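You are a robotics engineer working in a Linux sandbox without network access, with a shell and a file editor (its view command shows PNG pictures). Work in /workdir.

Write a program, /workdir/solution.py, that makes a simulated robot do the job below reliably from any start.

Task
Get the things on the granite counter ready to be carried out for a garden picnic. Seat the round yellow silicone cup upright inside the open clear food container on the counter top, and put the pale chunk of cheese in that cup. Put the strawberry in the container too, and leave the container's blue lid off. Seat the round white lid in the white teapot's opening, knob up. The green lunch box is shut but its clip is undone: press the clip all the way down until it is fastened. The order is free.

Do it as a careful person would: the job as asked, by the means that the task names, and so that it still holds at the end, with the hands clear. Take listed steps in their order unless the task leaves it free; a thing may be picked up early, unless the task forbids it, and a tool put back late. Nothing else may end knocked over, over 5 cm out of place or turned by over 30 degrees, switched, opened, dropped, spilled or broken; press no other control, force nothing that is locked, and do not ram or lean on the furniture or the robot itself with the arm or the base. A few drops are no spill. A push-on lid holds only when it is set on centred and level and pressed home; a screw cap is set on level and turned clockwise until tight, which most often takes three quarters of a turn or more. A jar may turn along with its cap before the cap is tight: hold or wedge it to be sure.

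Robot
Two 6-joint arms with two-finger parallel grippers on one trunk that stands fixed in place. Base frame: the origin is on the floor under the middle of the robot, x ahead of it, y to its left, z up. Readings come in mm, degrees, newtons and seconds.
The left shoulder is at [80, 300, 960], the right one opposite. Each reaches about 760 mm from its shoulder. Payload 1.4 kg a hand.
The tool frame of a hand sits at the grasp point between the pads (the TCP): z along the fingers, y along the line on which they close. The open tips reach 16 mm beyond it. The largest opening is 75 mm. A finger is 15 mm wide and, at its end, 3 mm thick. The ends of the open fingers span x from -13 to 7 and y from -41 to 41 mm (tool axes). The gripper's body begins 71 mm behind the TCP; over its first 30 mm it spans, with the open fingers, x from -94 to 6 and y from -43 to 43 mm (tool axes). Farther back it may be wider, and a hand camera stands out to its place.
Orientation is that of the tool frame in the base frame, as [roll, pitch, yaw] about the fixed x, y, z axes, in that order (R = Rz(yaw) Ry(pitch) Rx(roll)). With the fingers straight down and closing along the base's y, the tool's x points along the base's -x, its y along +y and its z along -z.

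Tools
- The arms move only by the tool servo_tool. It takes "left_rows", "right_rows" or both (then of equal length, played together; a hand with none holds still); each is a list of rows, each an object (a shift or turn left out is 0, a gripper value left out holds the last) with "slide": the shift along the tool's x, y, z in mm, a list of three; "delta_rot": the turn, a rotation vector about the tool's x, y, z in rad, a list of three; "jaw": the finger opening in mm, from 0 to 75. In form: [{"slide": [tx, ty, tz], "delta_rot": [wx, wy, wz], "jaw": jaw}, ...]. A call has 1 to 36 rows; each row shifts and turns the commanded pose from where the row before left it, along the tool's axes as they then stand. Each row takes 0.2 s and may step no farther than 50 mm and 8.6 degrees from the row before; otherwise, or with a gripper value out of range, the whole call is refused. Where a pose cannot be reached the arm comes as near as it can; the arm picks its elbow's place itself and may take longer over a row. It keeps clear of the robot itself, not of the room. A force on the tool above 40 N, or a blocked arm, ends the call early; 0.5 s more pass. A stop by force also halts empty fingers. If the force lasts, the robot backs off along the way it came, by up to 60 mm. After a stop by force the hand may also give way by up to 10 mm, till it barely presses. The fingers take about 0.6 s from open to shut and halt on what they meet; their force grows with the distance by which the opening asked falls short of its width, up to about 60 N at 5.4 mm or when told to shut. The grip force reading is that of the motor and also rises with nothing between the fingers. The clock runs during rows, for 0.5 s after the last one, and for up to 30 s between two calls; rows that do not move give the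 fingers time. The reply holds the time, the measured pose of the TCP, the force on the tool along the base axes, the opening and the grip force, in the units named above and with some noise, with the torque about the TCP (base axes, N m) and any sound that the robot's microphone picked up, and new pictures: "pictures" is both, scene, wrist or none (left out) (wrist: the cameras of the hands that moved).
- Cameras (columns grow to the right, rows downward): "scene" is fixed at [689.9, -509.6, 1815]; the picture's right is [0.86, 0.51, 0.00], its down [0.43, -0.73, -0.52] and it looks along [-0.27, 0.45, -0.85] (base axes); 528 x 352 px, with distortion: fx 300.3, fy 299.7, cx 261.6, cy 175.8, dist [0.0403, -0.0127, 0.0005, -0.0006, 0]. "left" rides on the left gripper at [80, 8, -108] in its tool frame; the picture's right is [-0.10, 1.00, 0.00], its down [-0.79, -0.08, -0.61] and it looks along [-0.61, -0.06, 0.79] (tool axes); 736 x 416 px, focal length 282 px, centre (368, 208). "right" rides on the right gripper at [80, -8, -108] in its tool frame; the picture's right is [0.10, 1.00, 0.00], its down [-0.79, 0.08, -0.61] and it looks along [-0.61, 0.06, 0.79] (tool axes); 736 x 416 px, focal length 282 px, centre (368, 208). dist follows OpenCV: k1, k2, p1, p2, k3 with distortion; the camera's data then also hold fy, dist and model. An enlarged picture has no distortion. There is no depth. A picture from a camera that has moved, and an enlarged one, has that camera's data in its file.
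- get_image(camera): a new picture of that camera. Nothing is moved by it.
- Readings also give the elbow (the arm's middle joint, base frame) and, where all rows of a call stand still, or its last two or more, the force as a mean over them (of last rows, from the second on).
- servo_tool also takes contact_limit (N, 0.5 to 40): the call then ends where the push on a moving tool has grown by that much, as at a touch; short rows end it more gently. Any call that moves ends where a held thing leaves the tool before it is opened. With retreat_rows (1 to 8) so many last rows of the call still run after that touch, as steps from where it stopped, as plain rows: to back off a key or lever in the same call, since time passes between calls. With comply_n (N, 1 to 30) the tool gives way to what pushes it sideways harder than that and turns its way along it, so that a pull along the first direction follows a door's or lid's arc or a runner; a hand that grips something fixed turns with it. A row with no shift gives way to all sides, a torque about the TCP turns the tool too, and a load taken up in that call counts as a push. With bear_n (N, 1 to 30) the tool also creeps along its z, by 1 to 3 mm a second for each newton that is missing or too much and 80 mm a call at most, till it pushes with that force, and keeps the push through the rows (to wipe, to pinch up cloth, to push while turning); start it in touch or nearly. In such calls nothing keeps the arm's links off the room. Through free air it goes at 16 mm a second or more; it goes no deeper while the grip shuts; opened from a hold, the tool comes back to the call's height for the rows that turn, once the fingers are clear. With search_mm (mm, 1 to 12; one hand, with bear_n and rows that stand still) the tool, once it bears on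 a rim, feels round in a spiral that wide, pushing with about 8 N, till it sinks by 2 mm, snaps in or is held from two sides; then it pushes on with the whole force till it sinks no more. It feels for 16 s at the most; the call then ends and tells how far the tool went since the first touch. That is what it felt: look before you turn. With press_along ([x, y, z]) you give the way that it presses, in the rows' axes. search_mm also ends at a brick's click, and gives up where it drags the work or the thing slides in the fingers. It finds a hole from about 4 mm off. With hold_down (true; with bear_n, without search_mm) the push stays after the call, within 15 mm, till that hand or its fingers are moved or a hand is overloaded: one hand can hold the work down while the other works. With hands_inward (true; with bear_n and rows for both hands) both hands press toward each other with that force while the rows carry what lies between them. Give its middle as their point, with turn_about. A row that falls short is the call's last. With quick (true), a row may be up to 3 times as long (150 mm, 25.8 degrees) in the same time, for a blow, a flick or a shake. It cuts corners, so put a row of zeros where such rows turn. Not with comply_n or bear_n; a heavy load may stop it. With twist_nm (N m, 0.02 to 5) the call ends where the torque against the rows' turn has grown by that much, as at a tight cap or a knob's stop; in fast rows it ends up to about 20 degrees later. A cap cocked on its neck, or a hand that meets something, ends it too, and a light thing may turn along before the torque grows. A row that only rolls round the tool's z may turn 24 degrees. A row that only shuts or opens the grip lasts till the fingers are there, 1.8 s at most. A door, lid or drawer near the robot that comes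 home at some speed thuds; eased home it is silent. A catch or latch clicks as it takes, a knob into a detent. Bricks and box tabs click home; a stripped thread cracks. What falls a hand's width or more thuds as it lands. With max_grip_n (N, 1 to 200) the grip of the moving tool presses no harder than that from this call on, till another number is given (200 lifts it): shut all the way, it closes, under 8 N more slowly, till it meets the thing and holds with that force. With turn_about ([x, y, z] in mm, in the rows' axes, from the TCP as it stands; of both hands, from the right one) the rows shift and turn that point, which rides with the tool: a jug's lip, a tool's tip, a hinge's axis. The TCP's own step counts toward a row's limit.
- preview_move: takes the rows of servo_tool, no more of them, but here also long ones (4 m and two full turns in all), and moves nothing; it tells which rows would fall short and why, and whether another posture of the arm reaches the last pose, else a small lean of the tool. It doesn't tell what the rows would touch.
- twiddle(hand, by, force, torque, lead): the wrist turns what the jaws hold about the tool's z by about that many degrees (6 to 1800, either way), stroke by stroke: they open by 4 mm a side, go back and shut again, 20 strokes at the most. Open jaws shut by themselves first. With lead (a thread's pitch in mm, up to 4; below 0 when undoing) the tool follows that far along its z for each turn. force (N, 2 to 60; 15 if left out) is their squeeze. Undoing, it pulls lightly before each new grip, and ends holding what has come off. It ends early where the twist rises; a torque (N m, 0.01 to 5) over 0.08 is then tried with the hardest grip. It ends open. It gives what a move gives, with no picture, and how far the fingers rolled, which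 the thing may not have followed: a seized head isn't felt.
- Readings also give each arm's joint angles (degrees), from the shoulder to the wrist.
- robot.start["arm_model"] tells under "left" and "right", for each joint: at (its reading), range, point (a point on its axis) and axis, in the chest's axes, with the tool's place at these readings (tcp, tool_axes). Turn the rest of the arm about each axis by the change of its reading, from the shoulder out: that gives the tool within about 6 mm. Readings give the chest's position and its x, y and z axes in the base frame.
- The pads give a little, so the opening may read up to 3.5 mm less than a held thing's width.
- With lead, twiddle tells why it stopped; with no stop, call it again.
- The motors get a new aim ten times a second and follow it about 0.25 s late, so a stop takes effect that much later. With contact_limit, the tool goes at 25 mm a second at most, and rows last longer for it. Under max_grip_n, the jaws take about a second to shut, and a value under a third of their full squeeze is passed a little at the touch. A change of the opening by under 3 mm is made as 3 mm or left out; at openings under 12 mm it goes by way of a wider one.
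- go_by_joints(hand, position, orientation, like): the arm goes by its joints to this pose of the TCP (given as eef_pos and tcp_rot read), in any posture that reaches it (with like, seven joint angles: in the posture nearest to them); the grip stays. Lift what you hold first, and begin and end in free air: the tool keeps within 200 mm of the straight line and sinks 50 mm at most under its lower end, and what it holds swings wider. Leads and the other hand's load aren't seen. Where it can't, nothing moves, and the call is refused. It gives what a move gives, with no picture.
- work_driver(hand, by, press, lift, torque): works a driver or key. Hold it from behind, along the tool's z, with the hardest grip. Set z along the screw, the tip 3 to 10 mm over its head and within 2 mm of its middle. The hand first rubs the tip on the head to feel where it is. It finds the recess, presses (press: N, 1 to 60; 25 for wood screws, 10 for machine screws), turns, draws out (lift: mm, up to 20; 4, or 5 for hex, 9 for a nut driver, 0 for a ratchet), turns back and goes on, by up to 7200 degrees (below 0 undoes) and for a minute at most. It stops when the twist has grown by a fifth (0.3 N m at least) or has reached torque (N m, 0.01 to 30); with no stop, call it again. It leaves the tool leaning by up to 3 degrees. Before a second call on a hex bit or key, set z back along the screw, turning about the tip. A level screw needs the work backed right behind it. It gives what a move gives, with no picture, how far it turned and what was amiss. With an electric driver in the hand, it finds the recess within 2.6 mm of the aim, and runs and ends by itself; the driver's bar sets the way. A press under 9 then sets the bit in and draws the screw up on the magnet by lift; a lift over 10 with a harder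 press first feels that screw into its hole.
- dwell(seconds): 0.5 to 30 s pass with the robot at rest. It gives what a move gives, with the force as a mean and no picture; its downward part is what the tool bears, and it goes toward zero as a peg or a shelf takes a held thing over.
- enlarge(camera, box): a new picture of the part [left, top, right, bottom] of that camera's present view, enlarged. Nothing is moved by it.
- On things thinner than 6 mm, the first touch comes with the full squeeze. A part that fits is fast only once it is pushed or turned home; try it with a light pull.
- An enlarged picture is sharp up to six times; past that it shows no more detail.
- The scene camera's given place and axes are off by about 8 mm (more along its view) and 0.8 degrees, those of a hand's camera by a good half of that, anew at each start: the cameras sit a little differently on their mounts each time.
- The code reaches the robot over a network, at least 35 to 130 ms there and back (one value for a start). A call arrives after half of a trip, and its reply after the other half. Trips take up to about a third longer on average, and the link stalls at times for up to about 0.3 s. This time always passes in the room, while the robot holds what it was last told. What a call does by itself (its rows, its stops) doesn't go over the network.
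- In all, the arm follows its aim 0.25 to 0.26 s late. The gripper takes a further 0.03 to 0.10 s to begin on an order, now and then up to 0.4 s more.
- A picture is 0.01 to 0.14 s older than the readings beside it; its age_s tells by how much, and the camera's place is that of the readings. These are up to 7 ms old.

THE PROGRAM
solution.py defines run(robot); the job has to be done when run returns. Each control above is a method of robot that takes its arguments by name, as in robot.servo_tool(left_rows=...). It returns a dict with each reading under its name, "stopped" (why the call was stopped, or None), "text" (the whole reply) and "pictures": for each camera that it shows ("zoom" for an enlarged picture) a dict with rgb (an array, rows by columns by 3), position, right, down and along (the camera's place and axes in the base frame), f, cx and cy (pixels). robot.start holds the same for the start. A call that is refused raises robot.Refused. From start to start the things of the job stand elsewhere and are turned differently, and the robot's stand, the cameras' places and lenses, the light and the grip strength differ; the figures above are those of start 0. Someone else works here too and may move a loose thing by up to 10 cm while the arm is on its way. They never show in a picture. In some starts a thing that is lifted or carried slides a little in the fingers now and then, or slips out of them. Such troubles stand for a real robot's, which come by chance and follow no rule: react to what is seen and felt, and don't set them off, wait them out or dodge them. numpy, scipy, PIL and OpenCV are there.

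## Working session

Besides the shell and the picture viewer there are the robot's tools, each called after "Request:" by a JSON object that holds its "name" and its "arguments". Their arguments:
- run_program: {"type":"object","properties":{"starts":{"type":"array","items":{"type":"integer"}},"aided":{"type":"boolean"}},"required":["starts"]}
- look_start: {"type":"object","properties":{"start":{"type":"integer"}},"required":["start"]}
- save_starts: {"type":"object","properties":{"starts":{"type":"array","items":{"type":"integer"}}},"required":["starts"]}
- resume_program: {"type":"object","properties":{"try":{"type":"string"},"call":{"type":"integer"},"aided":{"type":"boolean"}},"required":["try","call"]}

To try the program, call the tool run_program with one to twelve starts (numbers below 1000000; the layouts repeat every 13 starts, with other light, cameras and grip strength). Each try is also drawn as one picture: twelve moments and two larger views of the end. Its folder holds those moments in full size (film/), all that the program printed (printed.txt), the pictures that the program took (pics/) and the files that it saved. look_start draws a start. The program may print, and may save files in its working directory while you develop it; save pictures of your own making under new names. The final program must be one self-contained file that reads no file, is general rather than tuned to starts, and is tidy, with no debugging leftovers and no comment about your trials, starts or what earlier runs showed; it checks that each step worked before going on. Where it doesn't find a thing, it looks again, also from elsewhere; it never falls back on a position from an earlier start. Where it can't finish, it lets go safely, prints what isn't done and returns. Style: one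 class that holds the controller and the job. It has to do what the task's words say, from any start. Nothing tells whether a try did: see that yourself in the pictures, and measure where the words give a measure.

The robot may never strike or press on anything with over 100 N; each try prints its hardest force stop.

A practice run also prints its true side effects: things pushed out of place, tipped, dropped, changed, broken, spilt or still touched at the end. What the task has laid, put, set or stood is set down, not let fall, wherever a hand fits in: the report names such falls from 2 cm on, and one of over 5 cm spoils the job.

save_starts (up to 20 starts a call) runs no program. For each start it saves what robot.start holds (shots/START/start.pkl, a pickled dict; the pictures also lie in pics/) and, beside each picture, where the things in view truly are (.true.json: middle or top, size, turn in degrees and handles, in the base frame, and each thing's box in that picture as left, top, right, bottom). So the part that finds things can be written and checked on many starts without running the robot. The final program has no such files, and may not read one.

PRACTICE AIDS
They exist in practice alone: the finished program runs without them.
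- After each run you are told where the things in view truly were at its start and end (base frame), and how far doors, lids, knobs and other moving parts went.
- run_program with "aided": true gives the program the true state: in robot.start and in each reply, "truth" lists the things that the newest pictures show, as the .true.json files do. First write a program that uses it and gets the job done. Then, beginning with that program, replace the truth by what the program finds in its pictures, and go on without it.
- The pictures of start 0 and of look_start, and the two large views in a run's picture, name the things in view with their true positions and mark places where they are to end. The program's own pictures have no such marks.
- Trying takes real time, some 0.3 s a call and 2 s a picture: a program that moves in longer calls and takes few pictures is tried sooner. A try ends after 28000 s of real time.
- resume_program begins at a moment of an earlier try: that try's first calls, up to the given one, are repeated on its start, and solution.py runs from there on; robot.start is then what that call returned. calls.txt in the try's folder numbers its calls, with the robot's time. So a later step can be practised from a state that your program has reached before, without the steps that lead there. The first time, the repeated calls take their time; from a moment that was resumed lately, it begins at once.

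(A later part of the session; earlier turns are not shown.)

```bash
cd /workdir; sed -n 1,420p dev/core.py
```

```text
"""Gets the picnic things on the granite counter ready, by sight and touch."""
from types import SimpleNamespace

import cv2
import numpy as np
from scipy import ndimage, optimize
from scipy.spatial.transform import Rotation

TOP = 914.0                                    # height of the counter top, mm
UP = np.array([0.0, 0.0, 1.0])
SIDE = {'left': 1, 'right': -1}
OTHER = {'left': 'right', 'right': 'left'}

# The arm. Joints, in degrees: swing, shoulder, elbow, wrist pitch, lean, roll.
SHOULDER = {'left': np.array([60.0, 300, 960]), 'right': np.array([60.0, -300, 960])}
HUB, UPPER_ARM, FOREARM, WRIST, ELBOW_SET = 20.0, 264.0, 252.3, 73.8, 13.8
TOOL = np.array([44.1, 0, 166.7])
PARK = (20, 5, 70, 86, 0, 0)
SURVEY = ((-5, 12, 62, 86, 0, 0), (-30, 15, 52, 86, 0, 0), (-15, 25, 25, 75, 0, 90),
          (-10, 25, 25, 75, 0, -90), (-25, 32, 42, 80, 0, 0))
# Spread of an arm's errors: joints, base shift, base turn, tool shift, tool turn, sag.
ARM_SPREAD = np.array([1, 1, 1.5, 3, 2, 3, 10, 5, 5, .5, .7, .6, .7, .9, 2.5, .3, .4, 1.3, .7, .7, .7, .4])

# A finger in the tool frame: its thickness along z, and its back edge.
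FINGER_Z = np.array([-62, -46, -40, -30, -20, -10, 0, 8, 16.0])
FINGER_THICK = np.array([23.5, 22.6, 20.1, 15.8, 11.5, 7.3, 5.5, 4, 2.5])
BACK_X = np.array([-94, -70, -40, -30, -20, -10, -4.0])
BACK_Z = np.array([-71, -55, -23, -10.9, 1.6, 10.4, 14.9])

# Maps of the counter top: cell to base frame, and size.
FINE, FINE_SIZE = np.array([[1.5, 0, 270], [0, 1.5, -650], [0, 0, 1]]), (480, 868)
COARSE, COARSE_SIZE = np.array([[4.0, 0, 270], [0, 4, -650], [0, 0, 1]]), (180, 326)
CELLS = np.dstack(np.meshgrid(*map(np.arange, COARSE_SIZE))) * COARSE[0, 0] + COARSE[:2, 2]


def turn(axis, degrees):
    """Rotation matrices about one coordinate axis."""
    a = np.radians(np.asarray(degrees, float))
    R = np.zeros(a.shape + (3, 3))
    i, j = (axis + 1) % 3, (axis + 2) % 3
    R[..., axis, axis] = 1
    R[..., i, i] = R[..., j, j] = np.cos(a)
    R[..., j, i] = np.sin(a)
    R[..., i, j] = -np.sin(a)
    return R


def spin(degrees):
    """Rotation matrices from rotation vectors."""
    return Rotation.from_rotvec(np.array(degrees, float), degrees=True).as_matrix()


def unspin(R):
    return Rotation.from_matrix(R).as_rotvec(degrees=True)


def flip(R):
    return np.swapaxes(R, -1, -2)


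def aimed(heading, tilt, roll=0):
    """The tool with its fingers tilted from straight down toward a heading."""
    return turn(2, heading) @ turn(1, 180 - np.asarray(tilt, float)) @ turn(2, roll)


def norm(v):
    return np.linalg.norm(v, axis=-1)


def links(hand, q):
    """Shoulder, elbow, wrist, hand root, and the tool's place and axes."""
    q = np.asarray(q, float)
    swing = turn(2, q[..., 0])
    shoulder = SHOULDER[hand] + swing[..., 0] * HUB
    elbow = shoulder + (swing @ turn(1, q[..., 1]))[..., 2] * UPPER_ARM
    wrist = elbow + (swing @ turn(1, q[..., 1] + q[..., 2] - ELBOW_SET))[..., 2] * FOREARM
    pitched = swing @ turn(1, q[..., 1:4].sum(-1))
    root = wrist + pitched[..., 2] * WRIST
    R = pitched @ turn(0, q[..., 4]) @ turn(2, q[..., 5])
    return shoulder, elbow, wrist, root, root + R @ TOOL, R


def joints(hand, p, R):
    """The joint angles for a tool pose, and the mm of reach to spare."""
    root = p - R @ TOOL - SHOULDER[hand]
    swing = np.degrees(np.arctan2(root[..., 1], root[..., 0]))
    M = flip(turn(2, swing)) @ R
    lean = -np.degrees(np.arcsin(np.clip(M[..., 1, 2], -1, 1)))
    roll = np.degrees(np.arctan2(M[..., 1, 0], M[..., 1, 1]))
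    pitch = (np.arctan2(M[..., 0, 2], M[..., 2, 2]) + 1) % (2 * np.pi) - 1
    out = norm(root[..., :2]) - HUB - WRIST * np.sin(pitch)
    up = root[..., 2] - WRIST * np.cos(pitch)
    span = np.hypot(out, up)
    bend = np.arccos(np.clip((span ** 2 - UPPER_ARM ** 2 - FOREARM ** 2) / (2 * UPPER_ARM * FOREARM), -1, 1))
    shoulder = np.degrees(np.arctan2(out, up) - np.arctan2(FOREARM * np.sin(bend), UPPER_ARM + FOREARM * np.cos(bend)))
    elbow = np.degrees(bend) + ELBOW_SET
    q = np.stack([swing, shoulder, elbow, np.degrees(pitch) - shoulder - elbow, lean, roll], -1)
    return q, UPPER_ARM + FOREARM - span


def bent_pose(hand, q, errors):
    """Where the tool truly is at these joint readings, given the arm's errors."""
    shoulder, elbow, wrist, root, _, R = links(hand, q)
    swing, weight = turn(2, q[..., 0]), root + R @ [30, 0, 70]
    sag = np.zeros(q.shape)
    for i, (joint, axis, arm) in enumerate(((shoulder, 0, 400), (elbow, 0, 300), (wrist, 0, 120), (root, 1, 40))):
        sag[..., i + 1] = errors[18 + i] * ((weight - joint) * swing[..., axis]).sum(-1) / arm
    p, R = links(hand, q + errors[:6] + sag)[4:]
    base = spin(errors[9:12])
    p = (p + R @ errors[12:15] - SHOULDER[hand]) @ base.T + SHOULDER[hand] + errors[6:9]
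    return p, base @ R @ spin(errors[15:18])


def shape(cue, profile, core=(0, 0), wall=0, top=(), extras=(), radius=0, heights=()):
    """A thing whose outside lies `profile` (offset, height) off a rectangle of half sides `core`.

    It holds its hull's points, a table of distances to it and balls (x, y, z, r) for what sticks out.
    `radius` and `heights` tell where its bulk is, `cue` which colour cue shows its outline.
    """
    profile = np.array(profile, float)
    a = np.linspace(0, np.pi / 2, 7 if core[0] else 13)
    hull = np.unique(np.vstack([np.c_[i * (core[0] + r * np.cos(a)), j * (core[1] + r * np.sin(a)), np.full(len(a), z)]
                                for r, z in profile for i in (1, -1) for j in (1, -1)]).round(3), axis=0)
    inside = np.maximum(profile[::-1] - [wall, 0], [0, wall]) if wall else np.reshape(top, (-1, 2))
    section = np.vstack([[-200, -200], [profile[0, 0], -200], profile, inside])
    section = np.vstack([section, [-200, section[-1, 1]]])
    solid = cv2.fillPoly(np.zeros((640, 640), np.uint8), [((section + 100) * 2).round().astype(np.int32)], 1)
    distance = (ndimage.distance_transform_edt(1 - solid) - ndimage.distance_transform_edt(solid)) / 2
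    return SimpleNamespace(cue=cue, hull=hull, core=np.array(core), distance=distance, extras=np.reshape(extras, (-1, 4)),
                           radius=radius, heights=heights, yaws=range(0, 180, 10) if core[0] else (0,))


def distance_to(thing, local):
    """The distance of points, given in a thing's own frame, from that thing."""
    d = abs(local[..., :2]) - thing.core
    offset = norm(np.maximum(d, 0)) + np.minimum(d.max(-1), 0)
    cell = ((np.stack([local[..., 2], offset]) + 100) * 2 + .5).clip(0, 639).astype(int)
    distance = thing.distance[cell[0], cell[1]]
    for ball in thing.extras:
        distance = np.minimum(distance, norm(local - ball[:3]) - ball[3])
    return distance


def placed(points, at):
    """A thing's points when it stands at (x, y, yaw) on the counter."""
    return points @ turn(2, at[2]).T + [at[0], at[1], TOP]


def mapped(H, points):
    w = points @ H[:, :2].T + H[:, 2]
    return w[..., :2] / w[..., 2:]


def project(view, points):
    d = (points - view.p) @ view.C
    return d[..., :2] / np.maximum(d[..., 2:], 1) * view.K[0, 0] + view.K[:2, 2]


def plane_to_picture(view, height=0.0, nudge=None):
    """Homography from a level plane over the counter to the picture."""
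    p, C = (view.p, view.C) if nudge is None else (view.p + nudge[:3], spin(nudge[3:]) @ view.C)
    return view.K @ C.T @ np.array([[1, 0, -p[0]], [0, 1, -p[1]], [0, 0, TOP + height - p[2]]])


def sample(image, pixels):
    u = pixels.astype(np.float32)
    return cv2.remap(image, u[..., 0], u[..., 1], cv2.INTER_LINEAR)


def blur(image, sigma):
    return cv2.GaussianBlur(image.astype(np.float32), (0, 0), sigma)


def ramp(values, low, high):
    return np.clip((values - low) / (high - low), 0, 1).astype(np.float32)


THINGS = {
    'box': shape('green', [(10, 0), (14.5, 6.3), (14.5, 69.3), (12.7, 73.3)], core=(90.3, 54.4), radius=85, heights=(25, 60),
                 extras=[(x, y, 62, 14) for x in (-14, 0, 14) for y in (76, 92)] + [(x, 72, 48, 10) for x in (40, 60, 80)]),
    'cup': shape('yellow', [(21.4, 0), (33.8, 30.5)], wall=2, radius=26, heights=(12, 22)),
    'berry': shape('red', [(14 * np.sin(a), 11.7 - 11.7 * np.cos(a)) for a in np.linspace(.2, 2.94, 8)],
                   extras=[(0, 0, 16, 16)], radius=11, heights=(12,)),
    'cheese': shape('pale', [(1, 0), (2, 2), (2, 24), (1, 26)], core=(17, 14), radius=17, heights=(13,)),
    'teapot': shape('cool', [(45.4, 0), (52.9, 10), (60.7, 25), (67.9, 40), (71, 55), (70.2, 70), (66.3, 85), (63.3, 95),
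                             (58.9, 104), (50, 111), (41.8, 117.8)], radius=55, heights=(25, 55, 85),
                    extras=[(x, 0, z, r) for x, z, r in (
                        (88, 98, 9), (98, 95, 9), (106, 89, 9), (113, 80, 9), (116, 70, 9), (114, 60, 9), (108, 50, 9),
                        (91, 35, 9), (-90, 52, 17), (-99, 62, 14), (-104, 75, 12), (-108, 87, 11), (-116, 101, 9), (-124, 115, 8))]),
    'lid': shape('cool', [(37, 0), (43.8, 8.5), (42.8, 10.5), (30, 18), (12, 24)], radius=36, heights=(13,),
                 top=[(6, 26), (6, 30), (10, 33), (10, 37), (6, 40)]),
    'container': shape('cool', [(22, 0), (29, 50), (29, 57.5)], core=(34.5, 22.3), wall=3, radius=45, heights=(12, 45)),
}


class Unfinished(Exception):
    """A step could not be done."""


class Picnic:
    """The controller of both arms and the job."""

    def __init__(self, robot):
        self.robot = robot
        self.reply = robot.start
        self.errors = {hand: np.zeros(len(ARM_SPREAD)) for hand in SIDE}
        self.fixes = {hand: [] for hand in SIDE}
        self.mount = {}
        self.white = {}
        self.texture = np.zeros(FINE_SIZE[::-1], np.float32)
        self.cover = np.zeros(FINE_SIZE[::-1], np.float32)
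        self.edge = None
        self.at = {}
        self.base = {}
        self.load = {hand: np.zeros((0, 4)) for hand in SIDE}

    # ---------------------------------------------------------------- moving

    def reading(self, hand):
        """The tool's pose as the motors tell it."""
        roll, pitch, yaw = self.reply[hand + '_tcp_rot']
        return np.array(self.reply[hand + '_eef_pos'], float), turn(2, yaw) @ turn(1, pitch) @ turn(0, roll)

    def posture(self, hand):
        return joints(hand, *self.reading(hand))[0]

    def gap(self, hand):
        return self.reply[hand + '_finger_gap']

    def pose(self, hand):
        """The tool's true pose."""
        return bent_pose(hand, self.posture(hand), self.errors[hand])

    def order_for(self, hand, p, R):
        """The pose to ask for so that the tool truly gets to (p, R)."""
        ask_p, ask_R = p, R
        for _ in range(3):
            q = joints(hand, ask_p, ask_R)[0]
            plain_p, plain_R = links(hand, q)[4:]
            true_p, true_R = bent_pose(hand, q, self.errors[hand])
            ask_p, ask_R = p + plain_p - true_p, R @ flip(true_R) @ plain_R
        return ask_p, ask_R

    def play(self, hand, rows, **options):
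        """Send rows; tells whether they ran to their end."""
        for i in range(0, len(rows), 36):
            self.reply = self.robot.servo_tool(**{hand + '_rows': rows[i:i + 36]}, **options)
            if self.reply['stopped'] or 'out of reach' in self.reply['text']:
                return False
        return True

    def follow(self, hand, places, axes, jaw=None, **options):
        """Take the tool from where it is read through these poses."""
        p0, R0 = self.reading(hand)
        rows = []
        for p, R in zip(places, axes):
            rows.append({'slide': (R0.T @ (p - p0)).tolist(), 'delta_rot': np.radians(unspin(R0.T @ R)).tolist()})
            p0, R0 = p, R
        if jaw is not None:
            rows[0]['jaw'] = float(jaw)
        return self.play(hand, rows, **options)

    def line(self, hand, p, R=None, step=20, **options):
        """Move straight to a true pose."""
        p0, R0 = self.pose(hand)
        w = np.zeros(3) if R is None else unspin(R0.T @ R)
        count = int(max(norm(p - p0) / step, norm(w) / 5)) + 1
        t = np.arange(1, count + 1)[:, None] / count
        return self.follow(hand, *self.order_for(hand, p0 + (p - p0) * t, R0 @ spin(w * t)), **options)

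    @staticmethod
    def between(hand, q0, q1):
        """Postures from q0 to q1 in steps that one row can make."""
        p, R = links(hand, np.linspace(q0, q1, 21))[4:]
        count = 20 * max(norm(np.diff(p, axis=0)).max() / 32, norm(unspin(flip(R[:-1]) @ R[1:])).max() / 7)
        return np.linspace(q0, q1, int(count) + 2)[1:]

    def swing(self, hand, q, **options):
        """Move by the joints to a posture."""
        return self.follow(hand, *links(hand, self.between(hand, self.posture(hand), q))[4:], **options)

    def jaws(self, hand, opening, **options):
        return self.play(hand, [{'jaw': float(opening)}, {}], **options)

    @staticmethod
    def mirrored(hand, q):
        s = SIDE[hand]
        return np.array(q, float) * [s, 1, 1, 1, s, s]

    # -------------------------------------------------------------- planning

    def slack(self, hand, p, R):
        """The postures for true poses, and how far (mm or degrees) they are from the arm's limits."""
        q, spare = joints(hand, *self.order_for(hand, p, R))
        limits = np.stack([spare, 88 - abs(q[..., 3]), 85 - abs(q[..., 4]), 116 - abs(q[..., 5]), 160 - q[..., 2], q[..., 1] + 40])
        return q, limits.min(0)

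    def hand_balls(self, hand, gap):
        """Balls (x, y, z, r) in the tool frame that outline the fingers, and those that fill the rest of the hand."""
        z = np.r_[16:-40:-4, -40:-63:-7]
        thick, back = np.interp(z, FINGER_Z, FINGER_THICK), np.interp(z, BACK_Z, BACK_X)
        fingers = np.vstack([np.c_[x, side * (gap / 2 + y), z, 0 * z] for side in (1, -1)
                             for x, y in ((6.5 + 0 * z, 0 * z), (6.5 + 0 * z, thick), (back, 0 * z), (back, thick / 2 + 1.5))])
        origin, C = self.mount[hand]
        camera = (origin + [80, 8 * SIDE[hand], -108]) / 2 - 15 * C[:, 2]
        body = [(x, y, z, 14) for x in (-6, -30, -55, -80) for y in (-31, 0, 31) for z in (-72, -92)]
        body += [(-44, 0, z, 36) for z in (-125, -150, -175)] + [(*camera, 21)]
        body += [(*(camera * t + np.array([0, 0, -115]) * (1 - t)), 8) for t in (0, .2, .4, .6)]
        return fingers, np.array(body)

    def room(self, points, skip=()):
        """The distance of points from the counter, the cabinet over it and the things."""
        ahead, over = self.edge - points[..., 0], points[..., 2] - TOP
        room = np.hypot(np.maximum(ahead, 0), np.maximum(over, 0)) + np.minimum(np.maximum(ahead, over), 0)
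        room = np.minimum(room, np.maximum(ahead + 280, 430 - over))
        for name, at in self.at.items():
            if name not in skip:
                offset = points - [at[0], at[1], TOP + self.base.get(name, 0)]
                near = norm(offset) < 230
                room[near] = np.minimum(room[near], distance_to(THINGS[name], offset[near] @ turn(2, at[2])))
        return room

    def clearance(self, hand, p, R, gap, gripped=()):
        """How far the fingers, and how far the rest of the arm, keep off everything at true poses."""
        fingers, body = self.hand_balls(hand, gap)
        _, elbow, wrist = links(hand, joints(hand, p, R)[0])[:3]
        arm = wrist[..., None, :] + (elbow - wrist)[..., None, :] * np.linspace(0, .8, 6)[:, None]
        near = self.room(fingers[:, :3] @ flip(R) + p[..., None, :], gripped).min(-1)
        far = (self.room(body[:, :3] @ flip(R) + p[..., None, :]) - body[:, 3]).min(-1)
        return near, np.minimum(far, self.room(arm).min(-1) - 42)

    def raised(self, hand, p, R, height, back=0.0):
        """A pose so much higher and back along the fingers, tilted or drawn in as far as the reach needs it."""
        p = p + height * UP - back * R[:, 2]
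        outward = np.r_[(p - SHOULDER[hand])[:2], 0]
        outward /= norm(outward)
        extra, inward = (g.ravel() for g in np.meshgrid(np.arange(0, 46, 1.5), np.arange(0, 121, 15)))
        places, axes = p - inward[:, None] * outward, spin(extra[:, None] * np.cross(outward, UP)) @ R
        slack = self.slack(hand, places, axes)[1]
        best = np.argmin(extra + inward + 100 * np.maximum(5 - slack, 0))
        return places[best], axes[best]

    def travel(self, hand, q, jaw=None):
        """Go to a posture by the first of some ways that keeps well clear of everything."""
        q0, gap = self.posture(hand), max(self.gap(hand), jaw or 0)
        ends = [bent_pose(hand, end, self.errors[hand]) for end in (q0, q)]
        ways = [[q]]
        for height in (50, 110, 170):
            first, last = (self.slack(hand, *self.raised(hand, *end, height, height / 3))[0] for end in ends)
            ways += [[first, q], [last, q], [first, last, q]]
        ways.append([first, np.r_[first[0], -5, 70, 80, 0, first[5] / 2], np.r_[last[0], -5, 70, 80, 0, last[5] / 2], last, q])
        best = None
        for way in ways:
            path = np.vstack([self.between(hand, a, b) for a, b in zip([q0] + way, way)])
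            p, R = bent_pose(hand, np.vstack([q0, path]), self.errors[hand])
            room = np.minimum(*self.clearance(hand, p, R, gap))
            for ball in self.load[hand]:
                room = np.minimum(room, self.room(p + R @ ball[:3]) - ball[3])
            wanted = np.minimum(30, np.minimum(room[0] + norm(p - p[0]) / 4, room[-1] + norm(p - p[-1]) / 4) - 2)
            lack = (wanted - room).max()
            if best is None or lack < best[0]:
                best = lack, path
            if lack <= 0:
                break
        return self.follow(hand, *links(hand, best[1])[4:], jaw=jaw)

    def vantage(self, hand, target, distance=200, steep=55, heading=None):
        """A free posture from which the hand's camera sees a spot well."""
        grid = np.meshgrid(np.arange(-75, 76, 7.5), (-5, 10, 25, 40), (25, 40, 55, 70, 90), (55, 70, 84), (-30, 0, 30),
                           (-95, -60, -30, 0, 30, 60, 95))
        q = np.stack(grid, -1).reshape(-1, 6)
        p, R = bent_pose(hand, q, self.errors[hand])
        origin, C = self.mount[hand]
        ray = target - (p + R @ origin)
        seen = np.einsum('ni,nij->nj', ray, R @ C)
        across, down = (np.degrees(np.arctan2(seen[:, i], seen[:, 2])) for i in (0, 1))
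        cost = (across / 20) ** 2 + ((down + 19) / 5) ** 2 + ((norm(ray) - distance) / 60) ** 2
        cost += ((np.degrees(np.arcsin(-ray[:, 2] / norm(ray))) - steep) / 15) ** 2 + (norm(q - self.posture(hand)) / 120) ** 2
        if heading is not None:
            cost += (((np.degrees(np.arctan2(ray[:, 1], ray[:, 0])) - heading + 180) % 360 - 180) / 20) ** 2
        cost += 1e3 * (SIDE[hand] * p[:, 1] < -150) + 1e3 * (p[:, 0] < 250) + 1e3 * (p[:, 2] < TOP + 70)
        best = np.argsort(cost)[:300]
        room = np.minimum(*self.clearance(hand, p[best], R[best], self.gap(hand)))
        return q[best[np.argmin(cost[best] + np.maximum(45 - room, 0))]]

    # ------------------------------------------------- knowing where the hands are

    def snap(self, hand):
        return self.robot.get_image(camera=hand)['pictures'][hand]

    def calibrate(self, hand, shots):
        """Find the camera's seat on the hand from the fingers' edges in (picture, opening) shots."""
        picture = shots[0][0]
        C = spin(unspin(self.reading(hand)[1].T @ np.c_[picture['right'], picture['down'], picture['along']]))
        origin, centre = np.array([80, 8 * SIDE[hand], -108.0]), np.array([picture['cx'], picture['cy']]) - .5

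        def pixels(points, shift, twist=(0, 0, 0)):
            d = ((points - origin) @ C - shift) @ spin(twist)
            return d[..., :2] / d[..., 2:] * picture['f'] + centre

        z, x = np.linspace(14, -45, 30), np.linspace(-4, -40, 20)
        outlines = []
        for shot, gap in shots:
            outer = np.c_[np.full(30, 6.3), gap / 2 + np.interp(z, FINGER_Z, FINGER_THICK), z]
            inner = np.c_[x, gap / 2 - .7 - .052 * x, np.interp(x, BACK_X, BACK_Z)]
            tip = np.array([[6.5, gap / 2 + .8, 16], [6.5, gap / 2 + 1.2, 16]])
            points, normals = [], []
            for side in (1, -1):
                for curve, outward in ((outer, side), (inner, -side), (tip, 0)):
                    points.append(curve * [1, side, 1])
                    n = np.gradient(pixels(points[-1], 0), axis=0)[:, ::-1] * [1, -1]
                    normals.append(n / norm(n)[:, None] * np.sign(n[:, :1]) * outward if outward else [[0, -1]] * 2)
            outlines.append((np.vstack(points), np.vstack(normals), blur(np.sqrt(shot['rgb'].max(2) * 1.0), .7)))
        across = np.arange(-12, 12.1, .6)
        shifts = np.stack(np.meshgrid(across, across, np.arange(-24, 25, 1.5)), -1).reshape(-1, 41, 1, 3)
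        scores = np.zeros(shifts.shape[:2])
        for points, n, grey in outlines:
            u = pixels(points[::2], shifts).reshape(len(shifts), -1, 2)
            step = 2 * np.tile(n[::2], (41, 1))
            scores += np.clip(sample(grey, u + step) - sample(grey, u - step), -1, 2).reshape(len(shifts), 41, -1).mean(2)
```

```bash
cd /workdir; sed -n 420,810p dev/core.py
```

```text
            scores += np.clip(sample(grey, u + step) - sample(grey, u - step), -1, 2).reshape(len(shifts), 41, -1).mean(2)
        seat = np.r_[shifts.reshape(-1, 3)[scores.argmax()], 0, 0, 0]
        for reach in (4, 2, 2):
            t, seen = np.arange(-reach, reach + .01, .1), []
            for points, n, grey in outlines:
                u = pixels(points, seat[:3], seat[3:])[:, None] + n[:, None] * t[:, None]
                rise = sample(grey ** 2, u + .7 * n[:, None]) - sample(grey ** 2, u - .7 * n[:, None])
                i = rise.argmax(1)
                ok = (rise.max(1) > 8) & (i > 0) & (i < len(t) - 1)
                seen.append((points[ok], u[ok, i[ok]], n[ok]))
            points, u, n = map(np.vstack, zip(*seen))
            seat = optimize.least_squares(
                lambda s: np.r_[((pixels(points, s[:3], s[3:]) - u) * n).sum(1), s[:3] / 8, s[3:] / .6],
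                seat, loss='soft_l1', f_scale=.4).x
        self.mount[hand] = origin + C @ seat[:3], C @ spin(seat[3:])

    def view_of(self, hand, picture):
        """A hand camera's picture with the camera's likely pose and the hand masked out."""
        p, R = self.pose(hand)
        origin, C = self.mount[hand]
        K = np.array([[picture['f'], 0, picture['cx'] - .5], [0, picture['f'], picture['cy'] - .5], [0, 0, 1]])
        view = SimpleNamespace(hand=hand, q=self.posture(hand), rgb=picture['rgb'], K=K, p=p + R @ origin, C=R @ C,
                               cues=None, sure=False)
        g = self.gap(hand) / 2
        finger = np.array([[7, g - 1, 17], [7, g + 3, 17], [-5, g - 1, 16], [7, g + 24, -46], [7, g + 24, -62],
                           [-40, g + 24, -62], [-70, g, -55], [-22, g - 1, 2], [7, g, -62]])
        body = np.array([[7, -50, -53], [7, 50, -53], [-60, 50, -110], [-60, -50, -110]])
        free = np.full(view.rgb.shape[:2], 255, np.uint8)
        for part in (finger, finger * [1, -1, 1], body):
            cv2.fillConvexPoly(free, cv2.convexHull(project(view, part @ R.T + p).astype(np.int32)), 0)
        view.free = cv2.erode(free, np.ones((5, 5), np.uint8))
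        view.grey = np.log(view.rgb.mean(2, dtype=np.float32) + 10)
        return view

    @staticmethod
    def flatten(view, image, grid, size, height=0.0):
        """A picture drawn as a map of a level plane, and the mm that one of its pixels covers there."""
        H = plane_to_picture(view, height) @ grid
        flat = cv2.warpPerspective(image, H, size, flags=cv2.WARP_INVERSE_MAP | cv2.INTER_LINEAR,
                                   borderMode=cv2.BORDER_REPLICATE)
        free = cv2.warpPerspective(view.free, H, size, flags=cv2.WARP_INVERSE_MAP) > 0
        dx = (grid[0, 0] * np.arange(size[0]) + grid[0, 2] - view.p[0]).astype(np.float32)
        dy = (grid[1, 1] * np.arange(size[1]) + grid[1, 2] - view.p[1]).astype(np.float32)[:, None]
        drop = max(view.p[2] - TOP - height, 1e-3)
        depth = dx * view.C[0, 2] + dy * view.C[1, 2] - drop * view.C[2, 2]
        grain = depth * np.sqrt(dx * dx + dy * dy + drop ** 2) / drop / view.K[0, 0]
        return flat, np.where(free & (depth > 20), grain, 1e6)

    def speckle(self, view):
        """The granite's pattern as this view shows it from above, and its weight."""
        flat, grain = self.flatten(view, view.grey, FINE, FINE_SIZE)
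        flat = blur(flat, .7) - blur(flat, 4)
        usable = grain < 5
        return (flat / (np.sqrt(blur(flat * flat, 5)) + .02) * usable).astype(np.float32), \
            (usable / (1 + grain ** 2)).astype(np.float32)

    @staticmethod
    def match(first, second, search, most=150):
        """Places on two maps of the granite that show the same spot."""
        half, s = 12, int(search / FINE[0, 0])
        shared = ((first[1] > 0) & (second[1] > 0)).astype(np.uint8)
        shared = cv2.erode(shared, np.ones((2 * half + 1,) * 2, np.uint8), borderValue=0)
        step = int(np.clip(np.sqrt(shared.sum() / most), 7, 20))
        padded, found = np.pad(second[0], s), []
        for j, i in np.argwhere(shared[::step, ::step]) * step:
            c = cv2.matchTemplate(padded[j - half:j + half + 2 * s + 1, i - half:i + half + 2 * s + 1],
                                  first[0][j - half:j + half + 1, i - half:i + half + 1], cv2.TM_CCOEFF_NORMED)
            _, best, _, (x, y) = cv2.minMaxLoc(c)
            if best > .5 and 0 < x < 2 * s and 0 < y < 2 * s:
                peak_x, peak_y = 2 * best - c[y, x - 1] - c[y, x + 1], 2 * best - c[y - 1, x] - c[y + 1, x]
                if min(peak_x, peak_y) > .04:
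                    found.append([i, j, i + x - s + (c[y, x + 1] - c[y, x - 1]) / 2 / peak_x,
                                  j + y - s + (c[y + 1, x] - c[y - 1, x]) / 2 / peak_y])
        if len(found) < 10:
            return None
        a, b = mapped(FINE, np.array(found)[:, :2]), mapped(FINE, np.array(found)[:, 2:])
        H, agree = cv2.findHomography(a, b, cv2.RANSAC, 2.5, maxIters=5000)
        return None if H is None or agree.sum() < 10 else (a[agree[:, 0] > 0], b[agree[:, 0] > 0])

    def knit(self, views):
        """Move the views' poses till all of them show one and the same counter top."""
        expected = [(view.p, view.C) for view in views]
        pull = np.array([1 / 8] * 3 + [1 / 3] * 3) ** 2
        for search in (60, 25, 5):
            maps, ties = [self.speckle(view) for view in views], []
            for i in range(len(views)):
                for j in range(i):
                    pair = self.match(maps[i], maps[j], search)
                    if pair:
                        ties.append((i, j, mapped(plane_to_picture(views[i]), pair[0]),
                                     mapped(plane_to_picture(views[j]), pair[1])))
            for slack in (5, 5, 5, 1, 1, 1):
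                Hs = [[plane_to_picture(view, 0, nudge) for nudge in np.vstack([np.zeros(6), np.eye(6) * .01])]
                      for view in views]
                A = np.diag(np.tile(pull, len(views)))
                b = -np.concatenate([pull * np.r_[view.p - p, unspin(view.C @ C.T)] for view, (p, C) in zip(views, expected)])
                for i, j, u, w in ties:
                    steps = [Hs[j][0] @ np.linalg.inv(H) for H in Hs[i]] + [H @ np.linalg.inv(Hs[i][0]) for H in Hs[j][1:]]
                    miss = np.array([np.c_[mapped(H, u) - w, mapped(np.linalg.inv(H), w) - u] for H in steps])
                    miss /= 1.5 * np.sqrt(1 + (norm(miss[0])[:, None] / slack) ** 2)
                    J = (miss[1:] - miss[0]).reshape(12, -1) / .01
                    own = np.r_[6 * i:6 * i + 6, 6 * j:6 * j + 6]
                    A[np.ix_(own, own)] += J @ J.T
                    b[own] -= J @ miss[0].ravel()
                for view, nudge in zip(views, np.linalg.solve(A, b).reshape(-1, 6)):
                    view.p, view.C = view.p + nudge[:3], spin(nudge[3:]) @ view.C
        for k, view in enumerate(views):
            view.granite = np.vstack([np.zeros((0, 2))] + [tie[2 + tie[:2].index(k)] for tie in ties if k in tie[:2]])
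            view.sure = len(view.granite) >= 40
            view.doubt = np.diag([.3] * 3 + [.08] * 3) ** 2

    def arm_misfit(self, hand, errors, fixes, scale=1.0):
        """How far the camera poses that were seen lie from those of the arm's model."""
        p, R = bent_pose(hand, np.array([fix.q for fix in fixes]), errors)
        origin, C = self.mount[hand]
        pivot = np.array([500, 0, TOP])
        seen = (np.array([fix.p for fix in fixes]) - pivot) * scale + pivot
        miss = np.c_[p + R @ origin - seen, unspin(R @ C @ flip(np.array([fix.C for fix in fixes])))]
        return np.r_[np.concatenate([fix.weight @ m for fix, m in zip(fixes, miss)]), errors / ARM_SPREAD]

    @staticmethod
    def weighed(view, roughness):
        doubt = view.doubt + np.diag([roughness] * 3 + [roughness / 4] * 3) ** 2
        return SimpleNamespace(q=view.q, p=view.p, C=view.C, doubt=view.doubt,
                               weight=np.linalg.inv(np.linalg.cholesky(doubt)))

    def map_counter(self, views):
        """From the survey's views: the granite's map, the arms' errors and the counter's front edge."""
        self.knit(views)
        views = [view for view in views if view.sure]
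        for hand in SIDE:
            self.fixes[hand] = [self.weighed(view, .7) for view in views if view.hand == hand]
            if len(self.fixes[hand]) < 2:
                raise Unfinished('the counter top was not recognised')
        n = len(ARM_SPREAD)
        x = optimize.least_squares(
            lambda x: np.r_[self.arm_misfit('left', x[:n], self.fixes['left'], 1 + x[-1] / 100),
                            self.arm_misfit('right', x[n:-1], self.fixes['right'], 1 + x[-1] / 100), x[-1] / .5],
            np.zeros(2 * n + 1)).x
        self.errors = {'left': x[:n], 'right': x[n:-1]}
        for item in views + self.fixes['left'] + self.fixes['right']:
            item.p = item.p + (item.p - [500, 0, TOP]) * x[-1] / 100
        maps = [self.speckle(view) for view in views]
        agree, count = 0, 1e-6
        for i, (pattern, weight) in enumerate(maps):
            self.add_to_map(pattern, weight)
            for other, other_weight in maps[:i]:
                agree = agree + (pattern * other * weight * other_weight).sum(0)
                count = count + (weight * other_weight).sum(0)
        agree = agree / (count + 1)
        self.edge = FINE[0, 2] + FINE[0, 0] * np.argmin(np.cumsum(agree[:240] - np.percentile(agree[:300], 80) / 2))
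        for view in views:
            self.add_cues(view)
        return views

    def add_to_map(self, pattern, weight):
        weight = np.minimum(weight, .5) ** 2
        self.texture = (self.texture * self.cover + pattern * weight) / (self.cover + weight + 1e-9)
        self.cover = self.cover + weight

    def register(self, view):
        """Fix a view's pose against the granite's map."""
        p0, C0 = view.p, view.C
        cover = self.cover * (FINE[0, 0] * np.arange(FINE_SIZE[0]) + FINE[0, 2] > self.edge)
        for search in (20, 5):
            pair = self.match(self.speckle(view), (self.texture, cover), search, 400)
            if pair is None:
                view.p, view.C = p0, C0
                return
            view.granite = mapped(plane_to_picture(view), pair[0])
            view.p, view.C = p0, C0
            fit = optimize.least_squares(
                lambda x: np.r_[(mapped(np.linalg.inv(plane_to_picture(view, 0, x)), view.granite) - pair[1]).ravel() / .6,
                                x[:3] / 5, x[3:] / 1.5], np.zeros(6), loss='soft_l1')
            view.p, view.C = p0 + fit.x[:3], spin(fit.x[3:]) @ C0
        view.doubt = 2 * np.linalg.inv(fit.jac.T @ fit.jac)
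        view.sure = True

    def look(self, hand):
        """Take a picture, and learn from it where the hand truly is."""
        view = self.view_of(hand, self.snap(hand))
        if view.p[2] > TOP + 25:
            self.register(view)
        if view.sure:
            fixes = self.fixes[hand][-24:] + [self.weighed(view, .1)]
            self.errors[hand] = optimize.least_squares(lambda x: self.arm_misfit(hand, x, fixes), self.errors[hand]).x
            self.fixes[hand].append(self.weighed(view, .7))
        self.add_cues(view)
        return view

    # -------------------------------------------------------- finding the things

    def add_cues(self, view):
        """Colour cues against the granite's own colour, and where each thing's colour shows."""
        if view.sure:
            self.white[view.hand] = np.median(sample(np.log(blur(view.rgb, 4) + 8), view.granite[None, :3000])[0], 0)
        level = np.log(blur(view.rgb, .7) + 8) - self.white[view.hand]
        r, g, b = np.moveaxis(np.exp(level), 2, 0)
        warm, gold, light = level[..., 0] - level[..., 1], level[..., 1] - level[..., 2], level.mean(2)
        pale, cool = gold - 1.15 * warm, -warm - gold
        if view.sure:
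            cool = cool - self.light_on_granite(view, cool)
        view.cues = {'cool': cool / .15, 'pale': pale / .2, 'yellow': (r + g - 2 * b) / .9, 'red': (r - g) / .6,
                     'green': (2.15 * g - b - 1.15 * r) / .55, 'dark': -light / .6}
        coloured = cv2.morphologyEx(((abs(pale) > .13) | (cool > .45)).astype(np.uint8), cv2.MORPH_OPEN, np.ones((2, 2)))
        view.plain = view.free * (1 - cv2.dilate(coloured, np.ones((3, 3))))
        grey = ramp(cool, .03, .13) * (1 - coloured)
        view.shows = {
            'box': ramp(-warm, .03, .12) * ramp(gold, .15, .35),
            'cup': ramp(gold, .55, .85) * ramp(-abs(warm - .2), -.4, -.25),
            'berry': ramp(warm, .4, .7) * ramp(warm - gold, .1, .4),
            'cheese': ramp(pale, .08, .16) * ramp(-pale, -.5, -.38) * ramp(warm, -.14, -.08),
            'teapot': grey * ramp(light, -.4, 0), 'lid': grey * ramp(light, 0, .2), 'container': grey}

    @staticmethod
    def light_on_granite(view, tint):
        """The smooth part of a tint that comes from the light, judged at the spots known to be granite."""
        H = plane_to_picture(view)
        spots, values = mapped(np.linalg.inv(H), view.granite), sample(blur(tint, 3), view.granite[None])[0]
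        low, high = np.percentile(spots, (2, 98), axis=0)

        def terms(places):
            x, y = np.moveaxis((np.clip(places, low, high) - (low + high) / 2) / 200, -1, 0)
            return np.stack([np.ones_like(x), x, y, x * x, x * y, y * y], -1)

        A, weight = terms(spots), np.ones(len(spots))
        for _ in range(8):
            field = np.linalg.solve((A.T * weight) @ A + .3 * np.eye(6), (A.T * weight) @ values)
            miss = values - A @ field
            weight = 1 / (1 + (miss / np.where(miss > 0, .02, .05)) ** 2)
        return cv2.warpPerspective((terms(CELLS) @ field).astype(np.float32), H @ COARSE, tint.shape[::-1],
                                   borderMode=cv2.BORDER_REPLICATE)

    def evidence(self, views, name, heights):
        """A map of how much of a thing's colour the views show at these heights."""
        total, count = 0, .5
        for view in views:
            for height in heights:
                flat, grain = self.flatten(view, blur(view.shows[name], 1.2), COARSE, COARSE_SIZE, height)
                total, count = total + flat * (grain < 14) / len(heights), count + (grain < 14) / len(heights)
        return (total / count).astype(np.float32)

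    def likely_places(self, views, name, near=None, within=130):
        """The places, best first, where a blob of the thing's colour and size stands."""
        thing = THINGS[name]
        x, y = CELLS[..., 0], CELLS[..., 1]
        r = np.hypot(*np.mgrid[-38:39, -38:39]) * COARSE[0, 0]
        disc, ring = r <= thing.radius, abs(r - 1.5 * thing.radius - 12) < 10
        score = cv2.filter2D(self.evidence(views, name, thing.heights), -1, disc / disc.sum() - .7 * ring / ring.sum())
        allowed = x > self.edge + thing.radius / 2
        if near is not None:
            allowed &= np.hypot(x - near[0], y - near[1]) < within
        for other, at in self.at.items():
            if other != name and near is None:
                allowed &= np.hypot(x - at[0], y - at[1]) > .7 * (THINGS[other].radius + thing.radius)
        peaks = allowed & (score > .08) & (score == ndimage.maximum_filter(score, 9))
        return np.c_[x[peaks], y[peaks]][np.argsort(-score[peaks])[:3]]

    @staticmethod
    def contour(view, points, most):
        """Spots along a hull's outline, each as a blend of two of its points, with their outward normals."""
        u = project(view, points)
        i = cv2.convexHull(u.astype(np.float32), returnPoints=False)[:, 0]
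        j = np.roll(i, -1)
        side = u[j] - u[i]
        length = norm(side) + 1e-9
        start = np.r_[0, np.cumsum(length)]
        s = np.linspace(0, start[-1], int(np.clip(start[-1] / 3, 16, most)), endpoint=False)
        k = np.searchsorted(start, s, 'right') - 1
        part = ((s - start[k]) / length[k])[:, None]
        return lambda p: p[i[k]] * (1 - part) + p[j[k]] * part, side[k, ::-1] * [1, -1] / length[k, None]

    def scan(self, views, name, place):
        """The pose near a rough place at which a thing's outline meets the strongest edges."""
        thing = THINGS[name]
        step = 2 + thing.radius / 15
        shifts = np.c_[np.mgrid[-6:7, -6:7].reshape(2, -1).T * step, np.zeros(169)]
        scores = np.zeros((len(thing.yaws), len(shifts)))
        for view in views:
            depth = (np.r_[place, TOP] - view.p) @ view.C[:, 2]
            if depth < thing.radius:
                continue
            across = max(1.5, step * view.K[0, 0] / depth)
            cue = blur(view.cues[thing.cue], across / 2)
            for score, yaw in zip(scores, thing.yaws):
                points = placed(thing.hull, [*place, yaw])
                spots, normal = self.contour(view, points, 48)
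                u = project(view, spots(points) + shifts[:, None])
                inner, outer = u - across * normal, u + across * normal
                clear = np.minimum(*(sample(view.plain if thing.cue == 'cool' else view.free, w) for w in (inner, outer))) > 250
                score += (np.clip(sample(cue, inner) - sample(cue, outer), -.3, .7) * clear).mean(1)
        k, i = np.unravel_index(scores.argmax(), scores.shape)
        return np.r_[place + shifts[i, :2], thing.yaws[k]]

    def outline(self, view, points, cue, search):
        """Seek the edges of a hull's outline in a view, up to so many mm from where they should be."""
        depth = (points - view.p) @ view.C[:, 2]
        if depth.min() < 15:
            return None
        spots, normal = self.contour(view, points, 120)
        on = project(view, spots(points))
        reach = np.clip(np.ceil(search * view.K[0, 0] / depth.mean()), 2, 60)
        t = np.arange(-reach - 2, reach + 2.01, .5)
        probes = on[:, None] + normal[:, None] * t[:, None]
        windows = np.lib.stride_tricks.sliding_window_view
        clear = windows(sample(view.plain if cue == 'cool' else view.free, probes) > 250, 9, 1).all(2)
        drop = windows(sample(view.cues[cue], probes), 9, 1) @ (np.array([.3, .6, 1, .8, 0, -.8, -1, -.6, -.3]) / 2.7) * clear
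        t = t[4:-4]
        best = np.clip((drop * (1 - .3 * (t / reach) ** 2)).argmax(1), 1, len(t) - 2)
        a, b, c = (drop[np.arange(len(on)), best + d] for d in (-1, 0, 1))
        offset = t[best] + .25 * np.clip((c - a) / np.maximum(2 * b - a - c, 1e-6), -1, 1)
        weight = np.minimum(b / .6, 1) * (b >= np.maximum(a, c)) * (b > .2)
        return SimpleNamespace(view=view, spots=spots, normal=normal, edge=on + normal * offset[:, None],
                               weight=weight, open=clear[:, len(t) // 2],
                               near=abs(offset) < 1 + 1.2 * view.K[0, 0] / depth.mean())

    def fit(self, views, shape, cue, x, spread, searches):
        """Fit shape(x) to its outlines. Gives x, the share of the outline that is borne out, and how much of it shows."""
        x = first = np.array(x, float)
        for search in searches + (3,):
            lines = [line for line in (self.outline(view, shape(x), cue, search) for view in views)
                     if line and line.open.sum() > 3]
            if not lines:
                return x, 0.0, 0.0

            def misfit(y):
                points = shape(y)
                return np.concatenate([
                    ((project(n.view, n.spots(points)) - n.edge) * n.normal).sum(1) * n.weight
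                    for n in lines] + [(y - first) / spread])

            x = optimize.least_squares(misfit, x, loss='cauchy', f_scale=max(.7, search / 4), max_nfev=12).x
        support = sum((n.weight * n.near * n.open).sum() for n in lines) / sum(n.open.sum() for n in lines)
        return x, support, sum(n.open.mean() for n in lines)

    def find(self, views, name, near=None):
        """Where a thing stands on the counter, or None, and how well its outline bears that out."""
        thing = THINGS[name]

        def refine(at, searches):
            return self.fit(views, lambda x: placed(thing.hull, x), thing.cue, at, 30, searches)

        tries = [refine(near, (8, 4))] if near is not None else []
        if not tries or tries[0][1] < .6:
            tries += [refine(self.scan(views, name, place), (10, 5)) for place in self.likely_places(views, name, near)]
        tries = [fit for fit in tries if fit[2] > .3]
        at, support, _ = max(tries, key=lambda fit: fit[1], default=(None, 0.0, 0.0))
        return at, support

    def teapot_yaw(self, views, at):
        """The heading of the teapot's handle."""
        yaws = np.arange(0, 360, 3.0)
        points = THINGS['teapot'].extras[:, :3] @ flip(turn(2, yaws)) + [at[0], at[1], TOP]
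        total, count = 0, 1e-6
        for view in views:
            free = view.free.copy()
            cv2.fillConvexPoly(free, cv2.convexHull(project(view, placed(THINGS['teapot'].hull, at)).astype(np.int32)), 0)
            u = project(view, points)
            seen = sample(free, u) > 250
            total, count = total + (sample(view.shows['teapot'], u) - .4) * seen, count + seen
        return yaws[np.argmax((total / (count + 1)).sum(1))]

    def survey(self):
        """Raise the hands, learn the cameras' seats, map the counter and find everything on it."""
        views = []
        for hand in SIDE:
            p, _ = self.reading(hand)
            self.line(hand, np.array([300, p[1], 1010]), aimed(0, 5))
            self.swing(hand, self.mirrored(hand, PARK))
        for hand in SIDE:
            self.swing(hand, self.mirrored(hand, SURVEY[0]))
            shots = []
            for opening in (75, 36):
                self.jaws(hand, opening)
                shots.append((self.snap(hand), self.gap(hand)))
            self.calibrate(hand, shots)
            views.append(self.view_of(hand, shots[-1][0]))
            for posture in SURVEY[1:]:
                self.swing(hand, self.mirrored(hand, posture), jaw=12)
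                views.append(self.view_of(hand, self.snap(hand)))
            self.swing(hand, self.mirrored(hand, PARK))
        views = self.map_counter(views)
        for name in THINGS:
            at, support = self.find(views, name)
            if support > .3:
                self.at[name] = at
        self.at['teapot'][2] = self.teapot_yaw(views, self.at['teapot'])
        return views
```

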